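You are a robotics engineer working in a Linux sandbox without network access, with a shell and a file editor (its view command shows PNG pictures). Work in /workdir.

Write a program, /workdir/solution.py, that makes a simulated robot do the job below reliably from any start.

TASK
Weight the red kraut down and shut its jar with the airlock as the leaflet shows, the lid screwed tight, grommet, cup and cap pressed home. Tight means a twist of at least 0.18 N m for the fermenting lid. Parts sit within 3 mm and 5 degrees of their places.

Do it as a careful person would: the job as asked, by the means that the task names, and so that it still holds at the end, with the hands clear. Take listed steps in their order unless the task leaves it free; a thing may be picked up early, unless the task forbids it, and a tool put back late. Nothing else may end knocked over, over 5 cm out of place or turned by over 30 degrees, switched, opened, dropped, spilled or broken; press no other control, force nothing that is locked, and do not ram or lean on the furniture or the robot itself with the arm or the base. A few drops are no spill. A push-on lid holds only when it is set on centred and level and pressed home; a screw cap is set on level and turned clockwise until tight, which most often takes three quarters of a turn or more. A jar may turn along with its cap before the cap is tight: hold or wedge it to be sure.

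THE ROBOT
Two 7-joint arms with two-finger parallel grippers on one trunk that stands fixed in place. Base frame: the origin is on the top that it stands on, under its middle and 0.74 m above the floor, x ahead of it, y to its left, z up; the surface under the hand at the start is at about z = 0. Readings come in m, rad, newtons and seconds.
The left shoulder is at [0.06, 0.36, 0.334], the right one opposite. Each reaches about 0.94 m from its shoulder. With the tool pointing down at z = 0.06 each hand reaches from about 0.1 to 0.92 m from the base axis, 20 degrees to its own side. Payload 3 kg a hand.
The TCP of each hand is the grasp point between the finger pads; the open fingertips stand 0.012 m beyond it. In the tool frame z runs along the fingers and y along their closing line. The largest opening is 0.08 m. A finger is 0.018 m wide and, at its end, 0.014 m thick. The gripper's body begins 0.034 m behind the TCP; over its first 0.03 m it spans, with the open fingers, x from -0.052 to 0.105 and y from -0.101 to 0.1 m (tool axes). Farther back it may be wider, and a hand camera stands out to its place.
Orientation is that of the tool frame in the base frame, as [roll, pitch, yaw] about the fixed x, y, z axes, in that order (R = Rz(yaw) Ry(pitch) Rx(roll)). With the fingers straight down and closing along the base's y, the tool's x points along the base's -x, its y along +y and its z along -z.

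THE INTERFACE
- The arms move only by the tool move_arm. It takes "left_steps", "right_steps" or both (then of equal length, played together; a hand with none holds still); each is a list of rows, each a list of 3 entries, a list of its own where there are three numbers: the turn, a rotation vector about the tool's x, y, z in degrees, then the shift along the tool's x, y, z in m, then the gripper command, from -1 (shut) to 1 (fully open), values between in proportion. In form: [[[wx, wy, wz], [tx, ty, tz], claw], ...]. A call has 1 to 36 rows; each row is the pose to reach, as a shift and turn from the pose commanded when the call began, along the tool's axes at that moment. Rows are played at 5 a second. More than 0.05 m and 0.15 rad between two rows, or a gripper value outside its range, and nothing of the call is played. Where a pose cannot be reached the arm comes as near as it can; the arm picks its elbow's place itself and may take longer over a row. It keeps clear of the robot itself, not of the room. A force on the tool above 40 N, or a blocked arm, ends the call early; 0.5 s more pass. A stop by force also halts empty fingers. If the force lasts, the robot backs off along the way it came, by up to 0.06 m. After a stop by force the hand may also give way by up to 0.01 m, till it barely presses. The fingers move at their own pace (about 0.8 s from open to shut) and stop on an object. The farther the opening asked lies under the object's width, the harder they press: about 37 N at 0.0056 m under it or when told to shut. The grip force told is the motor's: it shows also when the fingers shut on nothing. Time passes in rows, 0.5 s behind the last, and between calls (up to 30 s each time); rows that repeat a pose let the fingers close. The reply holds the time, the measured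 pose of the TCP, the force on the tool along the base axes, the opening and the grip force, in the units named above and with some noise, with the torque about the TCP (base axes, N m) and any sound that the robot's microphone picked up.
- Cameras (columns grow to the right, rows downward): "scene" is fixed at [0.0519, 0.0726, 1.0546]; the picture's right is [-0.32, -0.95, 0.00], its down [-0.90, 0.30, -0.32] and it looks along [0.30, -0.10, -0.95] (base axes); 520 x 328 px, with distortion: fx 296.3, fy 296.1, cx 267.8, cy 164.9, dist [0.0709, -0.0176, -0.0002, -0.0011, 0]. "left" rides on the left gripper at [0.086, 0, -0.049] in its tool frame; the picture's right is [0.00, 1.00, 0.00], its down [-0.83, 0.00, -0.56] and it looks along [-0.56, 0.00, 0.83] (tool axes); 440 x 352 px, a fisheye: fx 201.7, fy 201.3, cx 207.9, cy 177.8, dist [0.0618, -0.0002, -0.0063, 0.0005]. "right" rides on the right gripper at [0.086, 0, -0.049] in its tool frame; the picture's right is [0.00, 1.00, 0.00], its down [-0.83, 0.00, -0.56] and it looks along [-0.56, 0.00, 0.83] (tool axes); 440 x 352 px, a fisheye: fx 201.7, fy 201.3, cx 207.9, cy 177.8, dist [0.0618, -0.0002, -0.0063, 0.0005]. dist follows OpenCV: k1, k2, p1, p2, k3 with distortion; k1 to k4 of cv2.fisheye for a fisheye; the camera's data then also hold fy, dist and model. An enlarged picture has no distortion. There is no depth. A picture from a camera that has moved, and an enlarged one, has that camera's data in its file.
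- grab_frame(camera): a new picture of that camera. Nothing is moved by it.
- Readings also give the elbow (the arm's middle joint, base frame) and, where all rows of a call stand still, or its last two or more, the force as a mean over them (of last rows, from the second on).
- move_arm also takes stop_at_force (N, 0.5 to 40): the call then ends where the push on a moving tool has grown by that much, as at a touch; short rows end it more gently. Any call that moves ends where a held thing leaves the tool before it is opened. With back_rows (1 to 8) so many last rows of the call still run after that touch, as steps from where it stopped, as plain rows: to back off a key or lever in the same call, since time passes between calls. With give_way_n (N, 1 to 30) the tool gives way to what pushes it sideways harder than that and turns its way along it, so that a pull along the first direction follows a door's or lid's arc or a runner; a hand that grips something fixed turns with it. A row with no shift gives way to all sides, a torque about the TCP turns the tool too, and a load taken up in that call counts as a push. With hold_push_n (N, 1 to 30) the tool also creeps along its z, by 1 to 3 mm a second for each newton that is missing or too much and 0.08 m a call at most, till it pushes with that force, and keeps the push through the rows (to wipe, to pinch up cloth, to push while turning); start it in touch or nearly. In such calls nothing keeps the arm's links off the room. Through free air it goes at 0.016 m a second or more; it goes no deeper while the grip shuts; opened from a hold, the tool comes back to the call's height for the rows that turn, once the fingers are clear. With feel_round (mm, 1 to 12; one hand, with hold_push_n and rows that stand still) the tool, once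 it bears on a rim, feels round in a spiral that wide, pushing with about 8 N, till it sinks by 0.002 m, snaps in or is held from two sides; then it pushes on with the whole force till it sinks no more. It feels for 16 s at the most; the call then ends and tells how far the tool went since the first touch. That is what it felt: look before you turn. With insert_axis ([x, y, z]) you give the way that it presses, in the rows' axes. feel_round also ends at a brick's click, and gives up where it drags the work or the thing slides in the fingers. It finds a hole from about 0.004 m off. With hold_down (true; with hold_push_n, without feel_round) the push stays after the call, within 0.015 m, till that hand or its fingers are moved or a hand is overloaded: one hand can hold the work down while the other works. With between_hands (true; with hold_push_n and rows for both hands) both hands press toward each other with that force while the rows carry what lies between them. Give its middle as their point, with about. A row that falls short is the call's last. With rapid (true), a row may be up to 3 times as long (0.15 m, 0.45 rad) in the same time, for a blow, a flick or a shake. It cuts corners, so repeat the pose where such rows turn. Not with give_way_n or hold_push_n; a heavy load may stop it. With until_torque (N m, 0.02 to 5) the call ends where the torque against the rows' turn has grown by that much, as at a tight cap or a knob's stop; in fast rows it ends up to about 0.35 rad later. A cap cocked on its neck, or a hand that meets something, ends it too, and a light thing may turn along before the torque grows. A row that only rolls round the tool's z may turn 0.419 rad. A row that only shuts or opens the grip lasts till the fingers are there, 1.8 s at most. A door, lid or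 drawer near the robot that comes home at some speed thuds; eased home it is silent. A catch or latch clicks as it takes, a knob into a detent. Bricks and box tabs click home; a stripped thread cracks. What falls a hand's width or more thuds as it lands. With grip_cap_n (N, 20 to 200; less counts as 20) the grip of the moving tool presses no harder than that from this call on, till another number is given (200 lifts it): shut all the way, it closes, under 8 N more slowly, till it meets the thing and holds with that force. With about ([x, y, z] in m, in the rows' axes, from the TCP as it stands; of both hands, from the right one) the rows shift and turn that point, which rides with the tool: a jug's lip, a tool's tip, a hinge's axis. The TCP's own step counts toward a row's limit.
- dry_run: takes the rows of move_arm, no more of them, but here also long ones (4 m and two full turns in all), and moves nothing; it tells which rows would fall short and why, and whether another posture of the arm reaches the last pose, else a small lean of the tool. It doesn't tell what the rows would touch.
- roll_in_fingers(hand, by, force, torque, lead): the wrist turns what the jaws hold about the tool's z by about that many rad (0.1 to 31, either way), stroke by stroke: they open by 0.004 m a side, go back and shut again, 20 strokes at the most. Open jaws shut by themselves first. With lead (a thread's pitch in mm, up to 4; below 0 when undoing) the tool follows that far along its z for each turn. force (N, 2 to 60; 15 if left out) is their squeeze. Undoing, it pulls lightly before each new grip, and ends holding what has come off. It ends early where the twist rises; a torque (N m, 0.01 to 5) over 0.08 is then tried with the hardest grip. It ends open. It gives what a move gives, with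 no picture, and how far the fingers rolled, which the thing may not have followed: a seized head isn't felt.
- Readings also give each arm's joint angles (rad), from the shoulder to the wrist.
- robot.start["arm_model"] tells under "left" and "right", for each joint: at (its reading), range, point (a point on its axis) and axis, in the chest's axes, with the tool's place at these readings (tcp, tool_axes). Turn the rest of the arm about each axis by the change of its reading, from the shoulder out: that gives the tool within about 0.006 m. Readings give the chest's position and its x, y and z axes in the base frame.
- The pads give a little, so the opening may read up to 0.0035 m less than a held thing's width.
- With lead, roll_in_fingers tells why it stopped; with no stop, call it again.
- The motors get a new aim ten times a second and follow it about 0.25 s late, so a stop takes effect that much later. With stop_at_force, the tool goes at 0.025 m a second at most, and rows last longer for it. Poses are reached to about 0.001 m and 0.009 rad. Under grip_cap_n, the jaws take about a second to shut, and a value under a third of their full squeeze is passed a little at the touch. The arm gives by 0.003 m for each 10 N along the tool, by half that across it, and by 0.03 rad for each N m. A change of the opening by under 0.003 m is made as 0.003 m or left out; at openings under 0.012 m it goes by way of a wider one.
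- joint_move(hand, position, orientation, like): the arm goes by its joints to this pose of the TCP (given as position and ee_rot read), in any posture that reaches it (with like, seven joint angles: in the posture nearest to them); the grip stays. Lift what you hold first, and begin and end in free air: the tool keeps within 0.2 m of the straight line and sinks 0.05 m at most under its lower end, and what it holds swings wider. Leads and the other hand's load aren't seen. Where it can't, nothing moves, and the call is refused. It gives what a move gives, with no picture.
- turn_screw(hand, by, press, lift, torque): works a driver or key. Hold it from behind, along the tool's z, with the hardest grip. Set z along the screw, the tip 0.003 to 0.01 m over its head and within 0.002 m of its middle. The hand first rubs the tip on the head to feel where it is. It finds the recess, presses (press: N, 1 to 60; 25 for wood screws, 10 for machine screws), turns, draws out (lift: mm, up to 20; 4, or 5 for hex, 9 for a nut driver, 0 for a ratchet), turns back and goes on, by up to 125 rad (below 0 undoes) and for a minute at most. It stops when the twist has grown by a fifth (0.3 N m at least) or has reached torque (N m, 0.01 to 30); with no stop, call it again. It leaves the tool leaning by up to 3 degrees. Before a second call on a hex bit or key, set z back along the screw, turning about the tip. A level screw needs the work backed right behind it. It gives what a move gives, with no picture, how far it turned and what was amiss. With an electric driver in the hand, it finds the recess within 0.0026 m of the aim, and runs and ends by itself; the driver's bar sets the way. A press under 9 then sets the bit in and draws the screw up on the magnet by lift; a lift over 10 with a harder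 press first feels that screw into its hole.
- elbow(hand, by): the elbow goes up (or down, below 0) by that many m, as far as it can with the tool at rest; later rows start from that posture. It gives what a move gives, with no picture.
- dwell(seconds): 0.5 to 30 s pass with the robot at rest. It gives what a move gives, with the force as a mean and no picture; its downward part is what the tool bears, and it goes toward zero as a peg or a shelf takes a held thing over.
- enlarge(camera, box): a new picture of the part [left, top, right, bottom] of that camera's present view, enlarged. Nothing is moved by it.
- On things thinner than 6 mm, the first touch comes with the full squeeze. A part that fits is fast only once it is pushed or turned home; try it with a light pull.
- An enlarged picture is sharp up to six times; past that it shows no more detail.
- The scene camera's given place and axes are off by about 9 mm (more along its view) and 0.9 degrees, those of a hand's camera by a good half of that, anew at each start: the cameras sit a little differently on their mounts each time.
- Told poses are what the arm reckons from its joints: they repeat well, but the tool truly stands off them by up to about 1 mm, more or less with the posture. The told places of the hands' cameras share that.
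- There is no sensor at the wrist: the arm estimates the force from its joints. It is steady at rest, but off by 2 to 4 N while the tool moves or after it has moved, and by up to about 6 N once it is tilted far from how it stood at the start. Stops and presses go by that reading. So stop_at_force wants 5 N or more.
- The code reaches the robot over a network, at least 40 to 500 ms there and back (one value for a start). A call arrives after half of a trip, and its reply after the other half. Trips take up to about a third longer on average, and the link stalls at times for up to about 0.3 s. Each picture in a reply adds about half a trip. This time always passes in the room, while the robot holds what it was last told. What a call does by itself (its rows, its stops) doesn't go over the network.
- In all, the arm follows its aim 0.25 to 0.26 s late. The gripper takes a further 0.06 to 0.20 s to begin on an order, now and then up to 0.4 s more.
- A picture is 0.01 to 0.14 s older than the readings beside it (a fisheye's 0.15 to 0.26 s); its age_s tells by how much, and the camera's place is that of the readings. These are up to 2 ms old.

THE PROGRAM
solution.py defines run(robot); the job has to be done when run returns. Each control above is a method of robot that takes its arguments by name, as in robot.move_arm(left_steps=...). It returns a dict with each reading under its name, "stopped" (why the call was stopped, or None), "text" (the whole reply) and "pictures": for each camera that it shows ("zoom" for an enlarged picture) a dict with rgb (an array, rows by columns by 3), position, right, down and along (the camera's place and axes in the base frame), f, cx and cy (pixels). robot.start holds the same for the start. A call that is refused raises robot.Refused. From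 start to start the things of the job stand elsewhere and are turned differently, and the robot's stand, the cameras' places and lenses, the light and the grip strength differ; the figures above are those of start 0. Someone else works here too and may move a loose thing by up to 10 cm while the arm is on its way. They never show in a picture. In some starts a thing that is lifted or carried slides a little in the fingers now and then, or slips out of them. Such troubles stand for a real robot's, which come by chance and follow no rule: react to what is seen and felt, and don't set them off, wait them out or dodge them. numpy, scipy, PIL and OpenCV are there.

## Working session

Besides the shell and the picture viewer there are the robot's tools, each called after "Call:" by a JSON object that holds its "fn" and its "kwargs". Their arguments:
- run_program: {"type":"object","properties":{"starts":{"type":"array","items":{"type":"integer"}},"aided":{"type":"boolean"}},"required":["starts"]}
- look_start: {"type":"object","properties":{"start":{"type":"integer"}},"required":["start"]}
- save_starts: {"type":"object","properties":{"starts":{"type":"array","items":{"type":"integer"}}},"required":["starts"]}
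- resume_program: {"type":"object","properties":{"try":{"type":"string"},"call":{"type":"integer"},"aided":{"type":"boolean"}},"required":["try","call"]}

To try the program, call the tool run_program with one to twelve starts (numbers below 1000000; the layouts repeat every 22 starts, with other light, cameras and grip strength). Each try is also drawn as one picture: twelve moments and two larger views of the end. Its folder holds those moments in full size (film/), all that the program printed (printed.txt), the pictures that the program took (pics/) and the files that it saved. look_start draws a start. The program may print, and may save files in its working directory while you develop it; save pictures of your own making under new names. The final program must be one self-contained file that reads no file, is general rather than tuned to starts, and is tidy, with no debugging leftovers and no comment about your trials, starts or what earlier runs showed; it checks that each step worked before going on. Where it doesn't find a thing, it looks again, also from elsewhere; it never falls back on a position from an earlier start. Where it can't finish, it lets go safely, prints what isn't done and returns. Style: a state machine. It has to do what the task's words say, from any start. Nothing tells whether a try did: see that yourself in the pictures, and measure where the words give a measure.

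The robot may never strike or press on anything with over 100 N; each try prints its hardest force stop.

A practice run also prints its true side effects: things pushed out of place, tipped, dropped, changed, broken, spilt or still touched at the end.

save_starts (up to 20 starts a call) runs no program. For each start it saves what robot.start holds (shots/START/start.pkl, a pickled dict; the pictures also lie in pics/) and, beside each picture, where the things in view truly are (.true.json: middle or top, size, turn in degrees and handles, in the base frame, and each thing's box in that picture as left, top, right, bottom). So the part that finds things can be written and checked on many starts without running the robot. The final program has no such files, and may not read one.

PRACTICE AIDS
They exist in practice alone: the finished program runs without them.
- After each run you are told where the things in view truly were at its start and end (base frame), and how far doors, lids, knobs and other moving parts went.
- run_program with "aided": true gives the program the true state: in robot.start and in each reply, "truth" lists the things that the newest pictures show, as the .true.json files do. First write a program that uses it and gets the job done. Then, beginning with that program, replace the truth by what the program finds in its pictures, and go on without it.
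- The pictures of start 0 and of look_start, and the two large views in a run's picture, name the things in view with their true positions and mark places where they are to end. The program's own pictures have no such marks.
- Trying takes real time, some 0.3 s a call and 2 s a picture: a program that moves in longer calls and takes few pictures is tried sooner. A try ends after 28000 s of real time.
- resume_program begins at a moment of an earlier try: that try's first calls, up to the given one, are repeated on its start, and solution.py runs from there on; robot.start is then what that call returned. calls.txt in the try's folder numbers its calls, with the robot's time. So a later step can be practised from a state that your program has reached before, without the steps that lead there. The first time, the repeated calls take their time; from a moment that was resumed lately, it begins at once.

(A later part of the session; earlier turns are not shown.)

```bash
cd /workdir && ls && wc -l src/*.py && cat src/p7_job.py
```

```text
build.py
core.py
data.py
geo.py
lg
mock.py
mont.py
pics
runs
shots
show.py
solution.py
src
src_bak_019
start0
v
    46 src/dev1.py
    30 src/dev2.py
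    30 src/dev3.py
   116 src/devlog.py
   103 src/p0_head.py
   107 src/p1_things.py
   224 src/p2a_view.py
   242 src/p2b_find.py
   196 src/p3_arm.py
   288 src/p4_hand.py
   228 src/p5_lookout.py
    98 src/p6_steps.py
   345 src/p7_job.py
    23 src/probe.py
  2076 total
# ---------------------------------------------------------------- the job

class Job:
    """The state machine. Each state is a method that returns the next one; a setback leads to recover.

    prepare, then for each step: find, pick, examine, set_on, check, and where the part needs it press or
    screw and check again; at last finish. A part that is held the wrong way goes by set_aside."""

    PATIENCE = 12                     # setbacks that one step may take
    CHECKS = 3                        # times that a part is checked before it is set anew

    def __init__(self, robot):
        self.rig = Rig(robot)
        self.lookout = Lookout(self.rig)
        self.bodies = self.rig.bodies
        self.steps = list(STEPS)      # those still to do
        self.width = 0                # of the part, where it is gripped
        self.checks = 0               # of the part, since it was picked up
        self.fast = False             # whether it has been pressed or screwed home

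    def run(self, state):
        while state:
            try:
                state = state()
            except Setback as setback:
                state = self.note(setback)

    def note(self, setback):
        print(f"{self.step.shape.name}: {setback}")
        self.rig.setbacks += 1
        return self.recover if self.rig.setbacks <= self.PATIENCE else self.give_up

    @property
    def step(self):
        return self.steps[0]

    @property
    def hand(self):
        return self.rig.busy

    @property
    def part(self):
        return self.hand.held() if self.hand.load else self.bodies[self.step.shape]

    def seat(self):
        """The part as it is to sit: on its base, and as near to the jar's axis as that allows."""
        base = self.bodies[self.step.base].foot
        return Body(self.step.shape, [*(base + self.bodies[JAR].foot)[:2] / 2, base[2] + self.step.seat])

    def above_seat(self):
        return self.part.foot[2] - self.seat().foot[2]

    def sits(self, aside, above, tilt):
        """Whether the part is on its seat within the given bounds."""
        off = norm((self.part.foot - self.bodies[JAR].foot)[:2])
        return off < aside and abs(self.above_seat()) < above and self.part.tilt < tilt

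    def worth_fastening(self):
        """Whether the part rests on its seat well enough to be made fast; a lid in its thread always does."""
        threaded = self.step.shape is LID and self.above_seat() < 0.004
        return self.sits(0.004, self.step.proud, self.step.askew) and (self.checks < self.CHECKS or threaded)

    def gripped(self):
        hand = self.hand
        return -0.002 < self.width - hand.opening < 0.004 + self.step.squash and hand.reading("gripper_force") > 1.5

    # ------------------------------------------------------------ getting the part

    def prepare(self):
        """Raises the hands and draws them back from the leaflet, then looks over the table."""
        for hand in self.rig.hands:
            hand.rise(max(0.37 - hand.tool[2, 3], 0))
            hand.line(shift(X * min(0.5 - hand.tool[0, 3], 0)) @ hand.aim, 0.04)
        for hand in self.rig.hands:
            self.rig.park(hand)
        self.lookout.survey()
        return self.find

    def find(self):
        self.lookout.find(self.seat())
        return self.check if self.worth_fastening() else self.pick

    def pick(self):
        """Goes to the part, makes sure that it is still there, grips it and lifts it."""
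        rig, lookout, step, body = self.rig, self.lookout, self.step, self.part
        stack = lookout.stack_points() - self.seat().foot
        tools, widths, costs = step.grasps(body, stack, rig.points(step.shape), lookout.ground)
        index = rig.approach(rig.hands, tools, tools @ shift(-UP * 0.07), costs)
        hand, self.width = self.hand, widths[index]
        hand.set_opening(self.width + PLAY)
        hand.rest()
        others = lookout.hiding(body.middle, step.shape)
        seen = measure(body, [hand.view(body)], stiffness([0.003, 0.003, 0.0007], 1.5), others)
        if not seen:
            raise Setback("it is no longer where it was")
        lookout.know(seen)
        goal = pose(swing(body.axis, seen.axis), seen.middle) @ shift(-body.middle) @ tools[index]
        hand.glide(goal @ shift(-UP * 0.03), within=0.001)
        hand.line(goal, 0.005, stop_at_force=8)
        if norm(hand.tool[:3, 3] - goal[:3, 3]) > 0.003:
            raise Setback("the fingers met something on the way")
        hand.set_opening(self.width - step.squash if step.squash else 0, grip_cap_n=step.squeeze)
        if not self.gripped():
            raise Setback("the fingers did not close on it")
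        load = self.bodies.pop(step.shape).moved(inverse(hand.tool))
        centred = step.aside * np.sign(load.middle[1]) if self.width == step.width else 0
        hand.load, self.checks, self.fast = load.moved(shift(Y * (centred - load.middle[1]))), 0, False
        hand.line(shift(UP * 0.02) @ hand.aim, 0.005)
        hand.rise(0.05)
        return self.examine

    def examine(self):
        """Measures the load, and decides whether it can go to its seat as it is held."""
        self.hand.rest()
        if not self.gripped():
            raise Setback("it slipped out of the fingers")
        return self.set_on if self.lookout.measure_load() and self.let_go_height() is not None else self.set_aside

    def let_go_height(self):
        return self.step.let_go_height(inverse(self.hand.load.frame), self.lookout.stack_points() - self.seat().foot)

    # ------------------------------------------------------------ setting it down

    def set_on(self):
        """Carries the part over the jar, measures its base, lowers it to its seat and lets go."""
        rig, lookout, hand, step = self.rig, self.lookout, self.hand, self.step
        seat = self.seat()
        clear = lookout.stack_points()[:, 2].max() - seat.foot[2]
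        offsets, costs = self.viewpoints(clear)
        spins = seat.frame @ pose(turn(UP, np.radians(np.arange(0, 360, 15))))[:, None]
        tools, starts = (spins @ shift(away) @ inverse(hand.load.frame) for away in (0 * offsets, offsets))
        rig.approach([hand], tools.reshape(-1, 4, 4), starts.reshape(-1, 4, 4), np.tile(costs, len(spins)))
        hand.rest()
        lookout.find_stack([hand.view()], seat.foot, lookout.MOVED)
        if norm(self.seat().foot - seat.foot) > 0.015:
            raise Setback("the jar has been moved")
        views = [hand.view(self.bodies[step.base])]
        if not lookout.measure_base(step.base, views):
            raise Setback(f"the {step.base.name} is not made out")
        hand.glide(self.aligned(clear + 0.012))
        hand.rest()
        if not lookout.measure_load() or self.let_go_height() is None:
            raise Setback("it has shifted in the fingers")
        lookout.measure_base(step.base, views + [hand.view(self.bodies[step.base])])
        height = self.let_go_height()
        hand.glide(self.aligned(clear + 0.004), within=0.0005)
        hand.line(self.aligned(height or -0.003), 0.003, stop_at_force=7)
        if self.above_seat() > height + step.proud:
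            raise Setback("it does not go down to its seat")
        self.let_go()
        self.lookout.suppose(self.seat().moved(shift(UP * max(self.above_seat() - height, 0))))
        return self.check

    def viewpoints(self, clear):
        """The best shifts of the load off its seat, in its own axes, to see the base past it; and their costs."""
        hand, hold = self.hand, inverse(self.hand.load.frame)
        back = unit(np.cross(hold[:3, 1], UP))
        offsets = grid([0.04, 0.065, 0.09, 0.115], [0, 0.03, -0.03, 0.06, -0.06], [clear + 0.025, clear + 0.05])
        offsets = offsets @ np.array([back, np.cross(UP, back), UP])
        marks = self.bodies[self.step.base].points()
        marks = marks[marks[:, 2] > marks[:, 2].max() - 0.024][::3]
        costs = []
        for tool in self.seat().frame @ shift(offsets) @ hold:
            sight = Sight(hand.lens, tool, hand.mount, hand.opening, [hand.load.moved(tool)])
            costs.append(10 * (1 - sight.sees(marks).mean()) + 40 * norm(sight.eye - marks.mean(0)))
        best = np.argsort(costs)[:3]
        return offsets[best], np.array(costs)[best]

    def aligned(self, height):
        """The tool pose that has the load upright, so high above its seat."""
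        return pose(swing(self.part.axis, UP), self.seat().at(height)) @ shift(-self.part.foot) @ self.hand.tool

    def let_go(self):
        hand = self.hand
        self.lookout.suppose(hand.held())
        hand.load = None
        hand.set_opening(self.width + PLAY, grip_cap_n=200)
        hand.line(hand.aim @ shift(-UP * 0.025), 0.008)
        hand.rise(0.06)
        hand.set_opening(OPEN)

    def set_aside(self):
        """Puts the part down on a free spot, turned so that it can be gripped better."""
        rig, hand, ground, shape = self.rig, self.hand, self.lookout.ground, self.step.shape
        edges = gripper_edges(self.width + PLAY)
        ways = []
        for tool in pose(pointing_down(0, np.arange(-40, 62, 3))):
            body = hand.load.moved(tool)
            fall = max(0.003 - carry(tool, edges)[:, 2].min() + body.lowest(), 0)
            awkward = np.interp(body.tilt, [0, 10, 75, 90, 115, 180], [9 * (shape is CUP), 6, 6, 1, 3, 12])
            ways.append((awkward + 100 * fall + 50 * (fall > 0.008),
                         shift(UP * (fall - body.lowest()) - body.middle * [1, 1, 0]) @ tool))
        spots = grid(spaced(0.22, 0.42, 0.04), spaced(-0.5, 0.5, 0.04), [0])
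        spots[:, 2] = ground.level(spots)
        ring = turn(UP, np.radians(np.arange(0, 360, 30))) @ X * (shape.reach + 0.025)
        even = (ground.level(spots[:, None] + ring) == spots[:, 2:]).all(1) & (spots[:, 2] < 2 * BOARD)
        things = rig.points()
        room = np.minimum(cKDTree(things).query(spots + UP * 0.02)[0], 0.13)
        spots = spots[np.argsort(0.05 * norm(spots - hand.tool[:3, 3]) - room * even)[:5]]
        tools = pose(turn(UP, np.radians(np.arange(0, 360, 20)))[:, None], spots).reshape(-1, 4, 4)
        tools = tools @ min(ways, key=lambda way: way[0])[1]
        tools = tools[[ground.gap(carry(tool, edges)) > 0.002 and gripper_gap(tool, OPEN, things) > 0.012
                       for tool in tools]]
        index = rig.approach([hand], tools, shift(UP * 0.06) @ tools)
        hand.line(tools[index], 0.005, stop_at_force=6)
        self.let_go()
        rig.setbacks += 1
        return self.find if rig.setbacks <= self.PATIENCE else self.give_up

    # ------------------------------------------------------------ making it fast

    def check(self):
        """Looks at the part that was set: it is home, is still to be made fast, or has to be set anew."""
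        step = self.step
        self.lookout.measure_set(step.shape)
        fasten = self.screw if step.shape is LID else self.press if step.press else None
        if (self.fast or not fasten) and self.sits(*HOME):
            foot = self.seat().foot
            self.lookout.know(Body(step.shape, foot if fasten else [*self.part.foot[:2], foot[2]]))
            self.lookout.stack.append(self.steps.pop(0).shape)
            self.rig.setbacks = 0
            self.checks, self.fast = 0, False
            return self.find if self.steps else self.finish
        self.checks += 1
        if fasten and self.worth_fastening():
            return fasten
        raise Setback("it does not sit as it should")

    def touch_down(self, height, opening):
        """Comes straight down on the part that was set, until the fingertips touch it at a height on it."""
        hand, shape = self.hand, self.step.shape
        tools = pose(pointing_down(np.arange(0, 360, 15)), self.part.at(height) + UP * FINGERTIP)
        self.rig.approach([hand], tools, shift(UP * 0.05) @ tools, 40 * abs(tools[:, :3, 0] @ self.part.axis))
        hand.rest()
        if not self.lookout.measure_base(shape, [hand.view(self.part)]):
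            raise Setback("it is no longer where it was")
        hand.set_opening(opening)
        goal = pose(hand.aim[:3, :3], self.part.at(height) + UP * FINGERTIP)
        hand.glide(shift(UP * (shape.height - height + 0.006)) @ goal, within=0.0007)
        if not hand.line(shift(-UP * 0.008) @ goal, 0.003, stop_at_force=6)["stopped"]:
            raise Setback("the fingertips did not meet it")
        if hand.tool[2, 3] > goal[2, 3] + 0.005:
            raise Setback("the fingertips met something else")

    def felt_above_seat(self, height):
        """How far above its seat the part is, by the fingertips that rest at a height on it."""
        return self.hand.tool[2, 3] - FINGERTIP - self.seat().at(height)[2]

    def press(self):
        """Presses the part with the fingertips, harder and harder, until it snaps in or is felt to be down."""
        hand, (height, opening) = self.hand, self.step.press
        self.touch_down(height, opening)
        for force in (8, 14, 20, 26, 31):
            reply = hand.line(hand.aim, hold=8, hold_push_n=force)
            enough = force > 30 or (self.step.shape is SEAL and force > 10)
            self.fast = "snap" in reply["text"] or (enough and self.felt_above_seat(height) < 0.0013)
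            if self.fast:
                break
        hand.rise(0.04)
        hand.set_opening(OPEN)
        return self.check

    def screw(self):
        """Screws the lid on by its knob, pressing down so that the jar cannot turn along.

        It is tight once the twist has risen twice in a row; if it is not down by then, it is undone again."""
        hand, self.width = self.hand, self.step.width
        self.touch_down(LID_TOP, self.width + 2 * PLAY)
        rises = turned = 0
        for stroke in range(14):
            if stroke == 0 or hand.posture[6] > hand.arm.high[6] - 1.9:
                self.take_knob()
            hand.bear(16)
            before = hand.posture[6]
            stopped = hand.roll(87, 2.5, PITCH, until_torque=TWIST)["stopped"] or ""
            rises, turned = rises + 1 if "torque grew" in stopped else 0, turned + hand.posture[6] - before
            if rises == 2:
                break
        self.fast = rises == 2 and self.felt_above_seat(LID_TOP) < 0.002
        hand.set_opening(self.width + 2 * PLAY)
        if rises == 2 and not self.fast:
            hand.call("roll_in_fingers", hand=hand.side, by=-turned - 1, force=35, lead=-PITCH / MM)
            hand.aim, self.checks = hand.tool, self.CHECKS
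            hand.set_opening(self.width + 2 * PLAY)
        hand.rise(0.04)
        hand.set_opening(OPEN)
        return self.check

    def take_knob(self):
        """Winds the wrist back, and grips the lid's knob with the fingertips resting on the lid."""
        hand = self.hand
        hand.set_opening(self.width + 2 * PLAY)
        hand.rise(0.009)
        hand.roll(np.degrees(hand.arm.low[6] + 0.55 - hand.posture[6]), 20)
        hand.line(shift(-UP * 0.014) @ hand.aim, 0.003, stop_at_force=5)
        hand.set_opening(0, grip_cap_n=40)
        if not self.gripped():
            raise Setback("the fingers did not close on its knob")

    # ------------------------------------------------------------ setbacks and the end

    def recover(self):
        """Backs the hand off, and takes the step up again from what it has or has not in its fingers."""
        self.back_off()
        if self.hand.load:
            return self.examine
        return self.find if self.lookout.ground else self.prepare

    def back_off(self):
        hand, lookout = self.hand, self.lookout
        if hand.load and not self.gripped():
            lost, hand.load = hand.held(), None
            fallen = Body(lost.shape, [*lost.foot[:2], BOARD])
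            lookout.suppose(self.seat().moved(shift(UP * self.step.proud)) if lookout.on_jar(lost) else fallen)
        if not hand.load and hand.asked_opening < self.width:
            hand.set_opening(self.width + PLAY, grip_cap_n=200)
        if hand.tool[2, 3] < 0.3:
            hand.rise(0.06)
        if not hand.load:
            hand.set_opening(OPEN)

    def give_up(self):
        """Puts down what is held, and tells what is left undone."""
        print("Not done:", ", ".join(step.shape.name for step in self.steps))
        for _ in range(3):
            with contextlib.suppress(Setback):
                self.back_off()
                if self.hand.load:
                    self.set_aside()
                break
        return self.finish

    def finish(self):
        """Gets both hands clear."""
        for hand in self.rig.hands:
            with contextlib.suppress(Setback):
                self.rig.park(hand)
        if not self.steps:
            print("Done: the kraut is weighted down and the jar is shut with its airlock.")
        return None


def run(robot):
    job = Job(robot)
    job.run(job.prepare)
```

```bash
cd /workdir && cat src/p0_head.py src/p1_things.py src/p4_hand.py
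```

```text
"""Weights the red kraut down and shuts its jar with the airlock, in the leaflet's order.

Every part is a body of revolution. The hand cameras, calibrated against the fingers, find the
parts by colour and measure them by fitting their outlines. A state machine (class Job) takes each
part through find, pick, set, fasten and check. Lengths are in metres, except in the tables
marked as millimetres.
"""
import contextlib
import itertools

import cv2
import numpy as np
from scipy.sparse.csgraph import dijkstra
from scipy.spatial import cKDTree
from scipy.spatial.transform import Rotation

MM = 0.001
X, Y, UP = np.eye(3)
SIDES = ("left", "right")


class Setback(Exception):
    """A step did not work out; the state machine decides what comes next."""


class NoWay(Setback):
    """An arm cannot get somewhere by one way; another way may do."""


# ---------------------------------------------------------------- geometry

def norm(v):
    return np.linalg.norm(v, axis=-1)


def unit(v):
    v = np.asarray(v, float)
    return v / np.maximum(norm(v), 1e-12)[..., None]


def dot(a, b):
    return (a * b).sum(-1)


def degrees_between(a, b):
    return np.degrees(np.arccos(np.clip(dot(a, b), -1, 1)))


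def turn(axis, angle):
    """Rotation matrices about a unit axis, for an angle or an array of angles (rad)."""
    k = np.cross(np.eye(3), axis)
    angle = np.asarray(angle, float)[..., None, None]
    return np.eye(3) + np.sin(angle) * k + (1 - np.cos(angle)) * (k @ k)


def swing(a, b):
    """The shortest rotation that takes unit vector a to unit vector b."""
    normal = np.cross(a, b)
    axis = unit(normal) if norm(normal) > 1e-9 else across(a)[0]
    return turn(axis, np.arctan2(norm(normal), a @ b))


def across(axis):
    """Two unit vectors that make a right-handed frame with the axis."""
    first = unit(np.cross(Y if abs(axis[1]) < 0.9 else X, axis))
    return first, np.cross(axis, first)


def pose(rotation=np.eye(3), position=(0, 0, 0)):
    """Homogeneous transforms; stacks of rotations and positions broadcast."""
    rotation, position = np.asarray(rotation), np.asarray(position)
    out = np.zeros(np.broadcast_shapes(rotation.shape[:-2], position.shape[:-1]) + (4, 4))
    out[..., :3, :3], out[..., :3, 3], out[..., 3, 3] = rotation, position, 1
    return out


def shift(offset):
    return pose(position=offset)


def inverse(t):
    back = np.swapaxes(t[..., :3, :3], -1, -2)
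    return pose(back, -(back @ t[..., :3, 3:])[..., 0])


def carry(t, points):
    """Points (n, 3) moved by a transform, or by each of a stack of transforms."""
    return points @ np.swapaxes(t[..., :3, :3], -1, -2) + t[..., None, :3, 3]


def grid(*ranges):
    return np.stack(np.meshgrid(*ranges, indexing="ij"), -1).reshape(-1, len(ranges))


def spaced(low, high, step):
    return np.linspace(low, high, int(np.ceil(abs(high - low) / step - 1e-9)) + 1)


def pointing_down(yaw, lean=0.0):
    """Tool axes (degrees): fingers down, the camera side raised by lean and facing along yaw."""
    return turn(UP, np.radians(yaw)) @ turn(Y, np.radians(np.add(lean, 180)))


# ---------------------------------------------------------------- the things

BOARD = 0.01                          # top of the boards that the parts lie on
REACH_X, BEHIND_X, REACH_Y = 0.72, -0.3, (-0.7, 0.65)     # the arms keep inside these bounds
CEILING = (0.08, 0.25), (0.8, 0.75)   # and under this line, given as its x and its z


class Shape:
    """A body of revolution: its profile (radius, height) runs from the foot outward, up and back."""

    def __init__(self, name, colour, profile):
        self.name, self.colour = name, colour
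        self.profile = MM * np.array(profile, float)
        self.radius, self.height = self.profile.max(0)
        self.reach = np.hypot(self.radius, self.height / 2)
        points = []
        for a, b in zip(self.profile, self.profile[1:]):
            for part in spaced(0, 1, 0.004 / max(norm(b - a), 0.004)):
                radius, height = a + (b - a) * part
                angle = spaced(0, 2 * np.pi, 0.005 / max(radius, 0.003))[1:]
                points.append(np.c_[radius * np.cos(angle), radius * np.sin(angle), height + 0 * angle])
        self.points = np.vstack(points)


class Body:
    """A shape at a place: the middle of its foot and its axis."""

    def __init__(self, shape, foot, axis=UP):
        self.shape, self.foot, self.axis = shape, np.array(foot, float), unit(axis)
        self.frame = pose(np.array([*across(self.axis), self.axis]).T, self.foot)

    @classmethod
    def around(cls, shape, middle, axis):
        return cls(shape, middle - axis * shape.height / 2, axis)

    def at(self, height):
        return self.foot + self.axis * height

    @property
    def middle(self):
        return self.at(self.shape.height / 2)

    @property
    def tilt(self):
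        return degrees_between(self.axis, UP)

    def moved(self, t):
        return Body(self.shape, carry(t, self.foot[None])[0], t[:3, :3] @ self.axis)

    def points(self):
        return carry(self.frame, self.shape.points)

    def lowest(self):
        radius, height = self.shape.profile.T
        return self.foot[2] + (height * self.axis[2] - radius * norm(self.axis[:2])).min()

    def first_hit(self, origins, directions, beyond=0.0):
        """How far each ray goes, from beyond on, until it meets the body; infinite if it misses."""
        o = ((origins - self.foot) @ self.frame[:3, :3]).T[..., None]
        d = (directions @ self.frame[:3, :3]).T[..., None]
        (radius, height), (out, rise) = self.shape.profile[:-1].T, np.diff(self.shape.profile, axis=0).T
        rise = np.where(rise == 0, 1e-5, rise)
        base, slope = radius + out / rise * (o[2] - height), out / rise * d[2]
        a = d[0] ** 2 + d[1] ** 2 - slope ** 2 + 1e-12
        b = o[0] * d[0] + o[1] * d[1] - base * slope
        square = b * b - a * (o[0] ** 2 + o[1] ** 2 - base ** 2)
        t = (np.multiply.outer([-1, 1], np.sqrt(abs(square))) - b) / a
        part = (o[2] + t * d[2] - height) / rise
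        return np.where((square >= 0) & (part >= 0) & (part <= 1) & (t > beyond), t, np.inf).min((0, 2))

    def edges(self, eye, step):
        """Points and tangents along the rims, and along the flanks as they outline from the eye."""
        local = (eye - self.foot) @ self.frame[:3, :3]
        points, tangents = [], []
        for radius, height in np.unique(self.shape.profile[self.shape.profile[:, 0] > 0], axis=0):
            angle = spaced(0, 2 * np.pi, min(step / radius, 0.3))[1:]
            points.append(np.c_[radius * np.cos(angle), radius * np.sin(angle), height + 0 * angle])
            tangents.append(np.c_[-np.sin(angle), np.cos(angle), 0 * angle])
        for a, b in zip(self.shape.profile, self.shape.profile[1:]):
            out, rise = b - a
            cosine = (a[0] + out / rise * (local[2] - a[1])) / norm(local[:2]) if rise > 0.004 else 1
            if abs(cosine) < 0.97:
                for angle in np.arctan2(local[1], local[0]) + np.arccos(cosine) * np.array([-1, 1]):
                    lift = np.array([[np.cos(angle), np.sin(angle), 0], UP])
                    part = spaced(0.15, 0.85, min(step / rise, 0.35))[:, None]
                    points.append((a + (b - a) * part) @ lift)
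                    tangents.append(unit((b - a) @ lift) + 0 * part)
        return carry(self.frame, np.vstack(points)), np.vstack(tangents) @ self.frame[:3, :3].T


# Profiles in millimetres.
JAR = Shape("jar", "magenta", [(0, 0), (59.2, 0), (59.2, 10), (57, 10), (57, 91.5), (46.7, 102), (46.7, 122),
                               (42.8, 122), (42.8, 102), (53, 91), (53, 88.5), (0, 88.5)])
DISC = Shape("packing disc", "green", [(0, 0), (40.9, 0), (40.9, 3.4), (6, 3.4), (6, 28.2), (4.5, 30), (0, 30)])
WEIGHT = Shape("weight", "blue", [(6.9, 0), (38.4, 0), (38.4, 12), (17, 12), (17, 28), (6.9, 28), (6.9, 0)])
SEAL = Shape("seal", "orange", [(39, 0), (42, 0), (42, 8), (46.9, 8), (46.9, 10.5), (39, 10.5), (39, 0)])
LID = Shape("lid", "white", [(49, 0), (51.8, 0), (51.8, 20), (24, 20), (24, 40), (8.6, 40), (8.6, 17), (49, 17),
                             (49, 0)])
GROMMET = Shape("grommet", "black", [(5.3, 0), (7.7, 0), (7.7, 10), (14, 10), (14, 20), (6, 20), (5.3, 0)])
CUP = Shape("cup", "white", [(0, 0), (4.6, 0), (4.6, 19), (17.5, 19), (17.5, 41.1), (17.5, 42.5), (17.5, 58.4),
                             (14.7, 58.4), (14.7, 22), (4.6, 22), (4.6, 66), (0, 66)])
BELL = Shape("bell", "yellow", [(6.8, 0), (9.5, 0), (9.5, 37.5), (0, 37.5), (0, 35), (6.8, 35), (6.8, 0)])
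CAP = Shape("cap", "red", [(18, 0), (20.9, 0), (20.9, 24), (0, 24), (0, 22), (18, 22), (18, 0)])
STAND = Shape("cup's stand", "brown", [(6.5, 0), (15, 0), (15, 20), (6.5, 20), (6.5, 0)])
PARTS = (DISC, WEIGHT, SEAL, LID, GROMMET, CUP, BELL, CAP)


# ---------------------------------------------------------------- the hands

OPEN = 0.08                           # the largest opening
GIVE = 0.0003                         # how far the arm gives along the tool for each newton


class Hand:
    """Moves one arm and takes its camera's pictures. Both hands share one set of readings."""

    def __init__(self, robot, side, readings):
        self.robot, self.side, self.readings = robot, side, readings
        self.arm = Arm(side, robot.start)
        self.outward = 1 if side == "left" else -1
        self.aim, self.asked_opening = self.tool, OPEN       # the pose and the opening last commanded
        self.load = None              # what the hand holds, as a body in the tool's axes
        picture = robot.start["pictures"].get(side) or self.call("grab_frame", camera=side)["pictures"][side]
        self.lens = Lens(picture)
        self.mount = inverse(self.tool) @ told_camera(picture)
        self.gain = 1.0
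        self.calibrated = False

    def call(self, control, **arguments):
        try:
            reply = getattr(self.robot, control)(**arguments)
        except self.robot.Refused as refusal:
            raise NoWay(f"{control} was refused: {refusal}") from None
        self.readings.update(reply)
        if self.load and "left the tool" in (reply.get("stopped") or ""):
            self.aim = self.tool
            raise Setback("it slipped out of the fingers")
        return reply

    def reading(self, name):
        return np.array(self.readings[f"{self.side}_{name}"], float)

    @property
    def tool(self):
        return pose(Rotation.from_euler("xyz", self.reading("ee_rot")).as_matrix(), self.reading("position"))

    @property
    def posture(self):
        return self.reading("joint angles")

    @property
    def opening(self):
        return float(self.reading("width"))

    def extra_balls(self, opening=None, load=None):
        """Balls that cover the fingers and the load."""
        half = (self.opening if opening is None else opening) / 2
        balls = [[0, side * (half + out), z, radius]
                 for side in (1, -1) for out, z, radius in ((0.007, 0.002, 0.014), (0.014, -0.02, 0.018))]
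        load = load or self.load
        if load:
            points = load.points()
            cells = np.unique(np.floor((points - points.min(0)) / 0.03), axis=0, return_inverse=True)[1].ravel()
            for cell in range(cells.max() + 1):
                centre = points[cells == cell].mean(0)
                balls.append([*centre, norm(points[cells == cell] - centre).max()])
        return np.array(balls)

    def balls(self):
        centres, radii = self.arm.balls(self.posture[None], self.extra_balls())
        return centres[0], radii

    def rows(self, spin, offset, count, hold=0):
        """Rows that make a turn (degrees) and a shift in even steps, and then stand still."""
        claw = float(np.clip(2 * self.asked_opening / OPEN - 1, -1, 1))
        return [[(spin * part).tolist(), (offset * part).tolist(), claw]
                for part in np.minimum(np.arange(1, count + hold + 1) / count, 1)]

    def rows_to(self, goal, step, hold=0):
        """Rows along the straight line from the commanded pose to the goal."""
        change = inverse(self.aim) @ goal
        spin, offset = Rotation.from_matrix(change[:3, :3]).as_rotvec(degrees=True), change[:3, 3]
        count = max(min(norm(offset) / step, 36 - hold), norm(offset) / 0.048, norm(spin) / 7, 1)
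        return self.rows(spin, offset, int(np.ceil(count)), hold)

    def play(self, rows, goal, **options):
        """Plays rows that end at the goal, and notes where that leaves the commanded pose."""
        reply = self.call("move_arm", **{f"{self.side}_steps": rows}, **options)
        way, miss = unit(goal[:3, 3] - self.aim[:3, 3]), self.tool[:3, 3] - goal[:3, 3]
        if "on the row's line" in reply["text"] and "until_torque" not in options:
            self.aim = shift(way * (miss @ way)) @ goal
        elif reply["stopped"] or "hold_push_n" in options:
            self.aim = self.tool
        else:
            self.aim = goal
        return reply

    def line(self, goal, step=0.025, hold=0, **options):
        return self.play(self.rows_to(goal, step, hold), goal, **options)

    def roll(self, degrees, step, pitch=0.0, hold=0, **options):
        """Turns the tool about its own z, following a thread of the given pitch."""
        spin, offset = UP * degrees, UP * pitch * degrees / 360
        rows = self.rows(spin, offset, int(abs(degrees) // step) + 1, hold)
        return self.play(rows, self.aim @ pose(turn(UP, np.radians(degrees)), offset), **options)

    def glide(self, goal, step=0.025, within=None):
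        """A straight move through free air; if need be it is made good until the tool is within so much."""
        aim = goal
        for _ in range(3):
            reply = self.line(aim, step, **({"stop_at_force": 10} if step < 0.01 else {}))
            if reply["stopped"]:
                raise Setback(f"the {self.side} hand was stopped: {reply['stopped']}")
            if within:
                self.rest()
            miss = goal[:3, 3] - self.tool[:3, 3]
            if norm(miss) > 0.004:
                raise NoWay(f"the {self.side} hand falls short")
            if not within or norm(miss[:2]) < within:
                return
            aim = shift(0.7 * miss) @ aim

    def rise(self, height):
        self.line(shift(UP * height) @ self.aim, 0.015)

    def bear(self, force):
        """Leans on what the hand touches with about that force, by the arm's own give."""
        self.rise(np.clip(self.reading("force")[2] - force, -20, 20) * GIVE)
        self.rest()

    def can_reach(self, goal):
        reply = self.call("dry_run", **{f"{self.side}_steps": self.rows_to(goal, 0.025)})
        return not reply.get(f"{self.side} hand would fall short")

    def set_opening(self, opening, **options):
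        self.asked_opening = min(opening, OPEN)
        self.line(self.aim, hold=2, **options)

    def hop(self, start, goal):
        """A straight move of the joints, in pieces over which the tool stays near its chord."""
        tools = self.arm.tools(np.linspace(start, goal, 9))
        path = tools[:, :3, 3]
        if (norm(path - np.linspace(path[0], path[-1], 9)).max() > 0.08 or abs(goal - start).max() > 1.8
                or path[:, 2].min() < path[[0, -1], 2].min() - 0.02):
            self.hop(start, (start + goal) / 2)
            self.hop((start + goal) / 2, goal)
            return
        reply = self.call("joint_move", hand=self.side, position=path[-1].tolist(), like=goal.tolist(),
                          orientation=Rotation.from_matrix(tools[-1, :3, :3]).as_euler("xyz").tolist())
        self.aim = self.tool if reply["stopped"] else tools[-1]
        if reply["stopped"]:
            raise Setback(f"the {self.side} arm was stopped: {reply['stopped']}")

    def rest(self, seconds=0.5):
        self.call("dwell", seconds=seconds)

    def picture(self, points=None):
        """The camera's whole picture, or an enlargement of the part that shows the points."""
        if points is None:
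            return self.call("grab_frame", camera=self.side)["pictures"][self.side]
        pixels = self.lens.pixels(carry(inverse(self.tool @ self.mount), points))
        middle = (pixels.min(0) + pixels.max(0)) / 2
        half = np.clip(np.ptp(pixels, axis=0).max() / 2 + 8, 37, 150)
        middle = np.clip(middle, half, self.lens.size - half)
        box = [int(edge) for edge in (*(middle - half), *(middle + half))]
        return self.call("enlarge", camera=self.side, box=box)["pictures"]["zoom"]

    def view(self, body=None):
        """A view of everything, or a close one of a body."""
        points = body and body.middle + 1.3 * body.shape.reach * np.vstack([np.eye(3), -np.eye(3)])
        carried = [self.held()] if self.load and not (body and body.shape is self.load.shape) else []
        return View(self.picture(points), self.tool, self.mount, self.opening, self.gain, carried)

    def held(self):
        """Where the load is in the room."""
        return self.load.moved(self.tool)

    def calibrate_camera(self):
        """Finds how the camera really sits on the tool, and its colour cast. Needs the table in view."""
        shots = []
        for opening in (0.012, 0.04, OPEN):
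            self.set_opening(opening)
            self.rest()
            shots.append((self.picture(carry(self.tool, finger_edges(max(opening, 0.04))[0])), self.opening))
        mount, share = calibrate(shots, self.mount)
        if share > 0.5:
            self.mount, self.calibrated = mount, True
        self.gain = self.gain * self.view().balance()


class Rig:
    """Both hands, and what is known of the things round them."""

    def __init__(self, robot):
        self.readings = dict(robot.start)
        self.hands = [Hand(robot, side, self.readings) for side in SIDES]
        self.bodies = {}              # shape: where it was last seen, unless it is held
        self.fixtures = grid(spaced(0.45, 0.7, 0.025), spaced(-0.5, 0.45, 0.025), spaced(0.03, 0.28, 0.05))
        self.busy = self.hands[0]     # the hand that works; the other one is parked
        self.setbacks = 0             # in the present step; the more, the more the choice of postures varies
        self.rng = np.random.default_rng(0)

    def other(self, hand):
        return self.hands[hand is self.hands[0]]

    def points(self, *but):
        return np.vstack([self.fixtures] + [body.points() for shape, body in self.bodies.items() if shape not in but])

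    def space(self, hand, opening=None, load=None):
        return Space(hand.arm, hand.extra_balls(opening, load), self.points(), self.other(hand).balls())

    def travel(self, hand, posture):
        """Takes the arm to a posture, round everything that is known."""
        for _ in range(3):
            if abs(hand.posture - posture).max() < 0.02:
                return
            path = self.space(hand).route(hand.posture, posture, self.rng)
            if path is None:
                continue
            for stop in path[1:]:
                hand.hop(hand.posture, stop)
                if abs(hand.posture - stop).max() > 0.3:
                    break
            if norm(hand.tool[:3, 3] - hand.arm.tools(posture[None])[0, :3, 3]) < 0.01:
                return
        raise NoWay(f"no free way for the {hand.side} arm")

    def ranked(self, hand, tools, costs=0.0, space=None, gripper=True, each=3):
        """Clear postures for the tool poses, the best first: (cost, pose index, posture)."""
        index, q = hand.arm.postures(tools, 120)
        cost = (costs + self.setbacks * self.rng.random(len(tools)))[index]
        cost = cost + hand.arm.strain(q) + 0.25 * norm((q - hand.posture) * JOINT_WEIGHT)
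        order = np.argsort(cost)
        space, taken = space or self.space(hand), np.zeros(len(tools), int)
        for chunk in np.array_split(order, len(order) // 300 + 1):
            chunk = chunk[taken[index[chunk]] < each]
            for i in chunk[space.gap(q[chunk], gripper) > 0.008] if len(chunk) else ():
                taken[index[i]] += 1
                if taken[index[i]] <= each:
                    yield cost[i], index[i], q[i]

    def go(self, hand, tools, costs=0.0):
        """Takes the hand to the best of the tool poses that it can get to; tells which."""
        trouble = NoWay(f"the {hand.side} hand cannot get there")
        for _, index, posture in itertools.islice(self.ranked(hand, tools, costs, each=1), 5):
            try:
                self.travel(hand, posture)
                return index
            except NoWay as no_way:
                trouble = no_way
        raise trouble

    def approaches(self, hand, tools, starts, costs):
        """Ways to reach tool poses along straight lines from their starts, or from above these.

        Yields (cost, pose index, posture to begin in), the best first."""
        space = self.space(hand)
        for cost, index, posture in itertools.islice(self.ranked(hand, tools, costs, space, False, 2), 150):
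            for rise in (0, 0.04, 0.08, 0.12):
                posture = hand.arm.nearest(shift(UP * rise) @ starts[index], posture)
                if posture is None or space.gap(posture[None], False) < 0.005:
                    break
                if space.gap(posture[None]) > 0.005:
                    yield cost, index, posture
                    break

    def approach(self, hands, tools, starts, costs=0.0):
        """Takes the hand that suits best to the start for one of the tool poses; tells which pose."""
        ways = [(*way, hand) for hand in hands
                for way in itertools.islice(self.approaches(hand, tools, starts, costs), 4)]
        trouble = NoWay("no hand can get there")
        for _, index, posture, hand in sorted(ways, key=lambda way: way[0]):
            try:
                self.take_turn(hand)
                self.travel(hand, posture)
                if hand.can_reach(tools[index]):
                    if norm(hand.aim - starts[index]).max() > 0.002:
                        hand.glide(starts[index])
                    return index
            except NoWay as no_way:
                trouble = no_way
        raise trouble

    def take_turn(self, hand):
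        """Makes a hand the one that works, and gets the other out of its way."""
        if hand is not self.busy:
            self.park(self.busy)
            self.busy = hand

    def park(self, hand):
        places = grid([0.3, 0.36], hand.outward * np.array([0.45, 0.5]), [0.38])
        if norm(places - hand.tool[:3, 3]).min() > 0.03:
            self.go(hand, pose(pointing_down(spaced(-60, 60, 30), 15)[:, None], places).reshape(-1, 4, 4))
```

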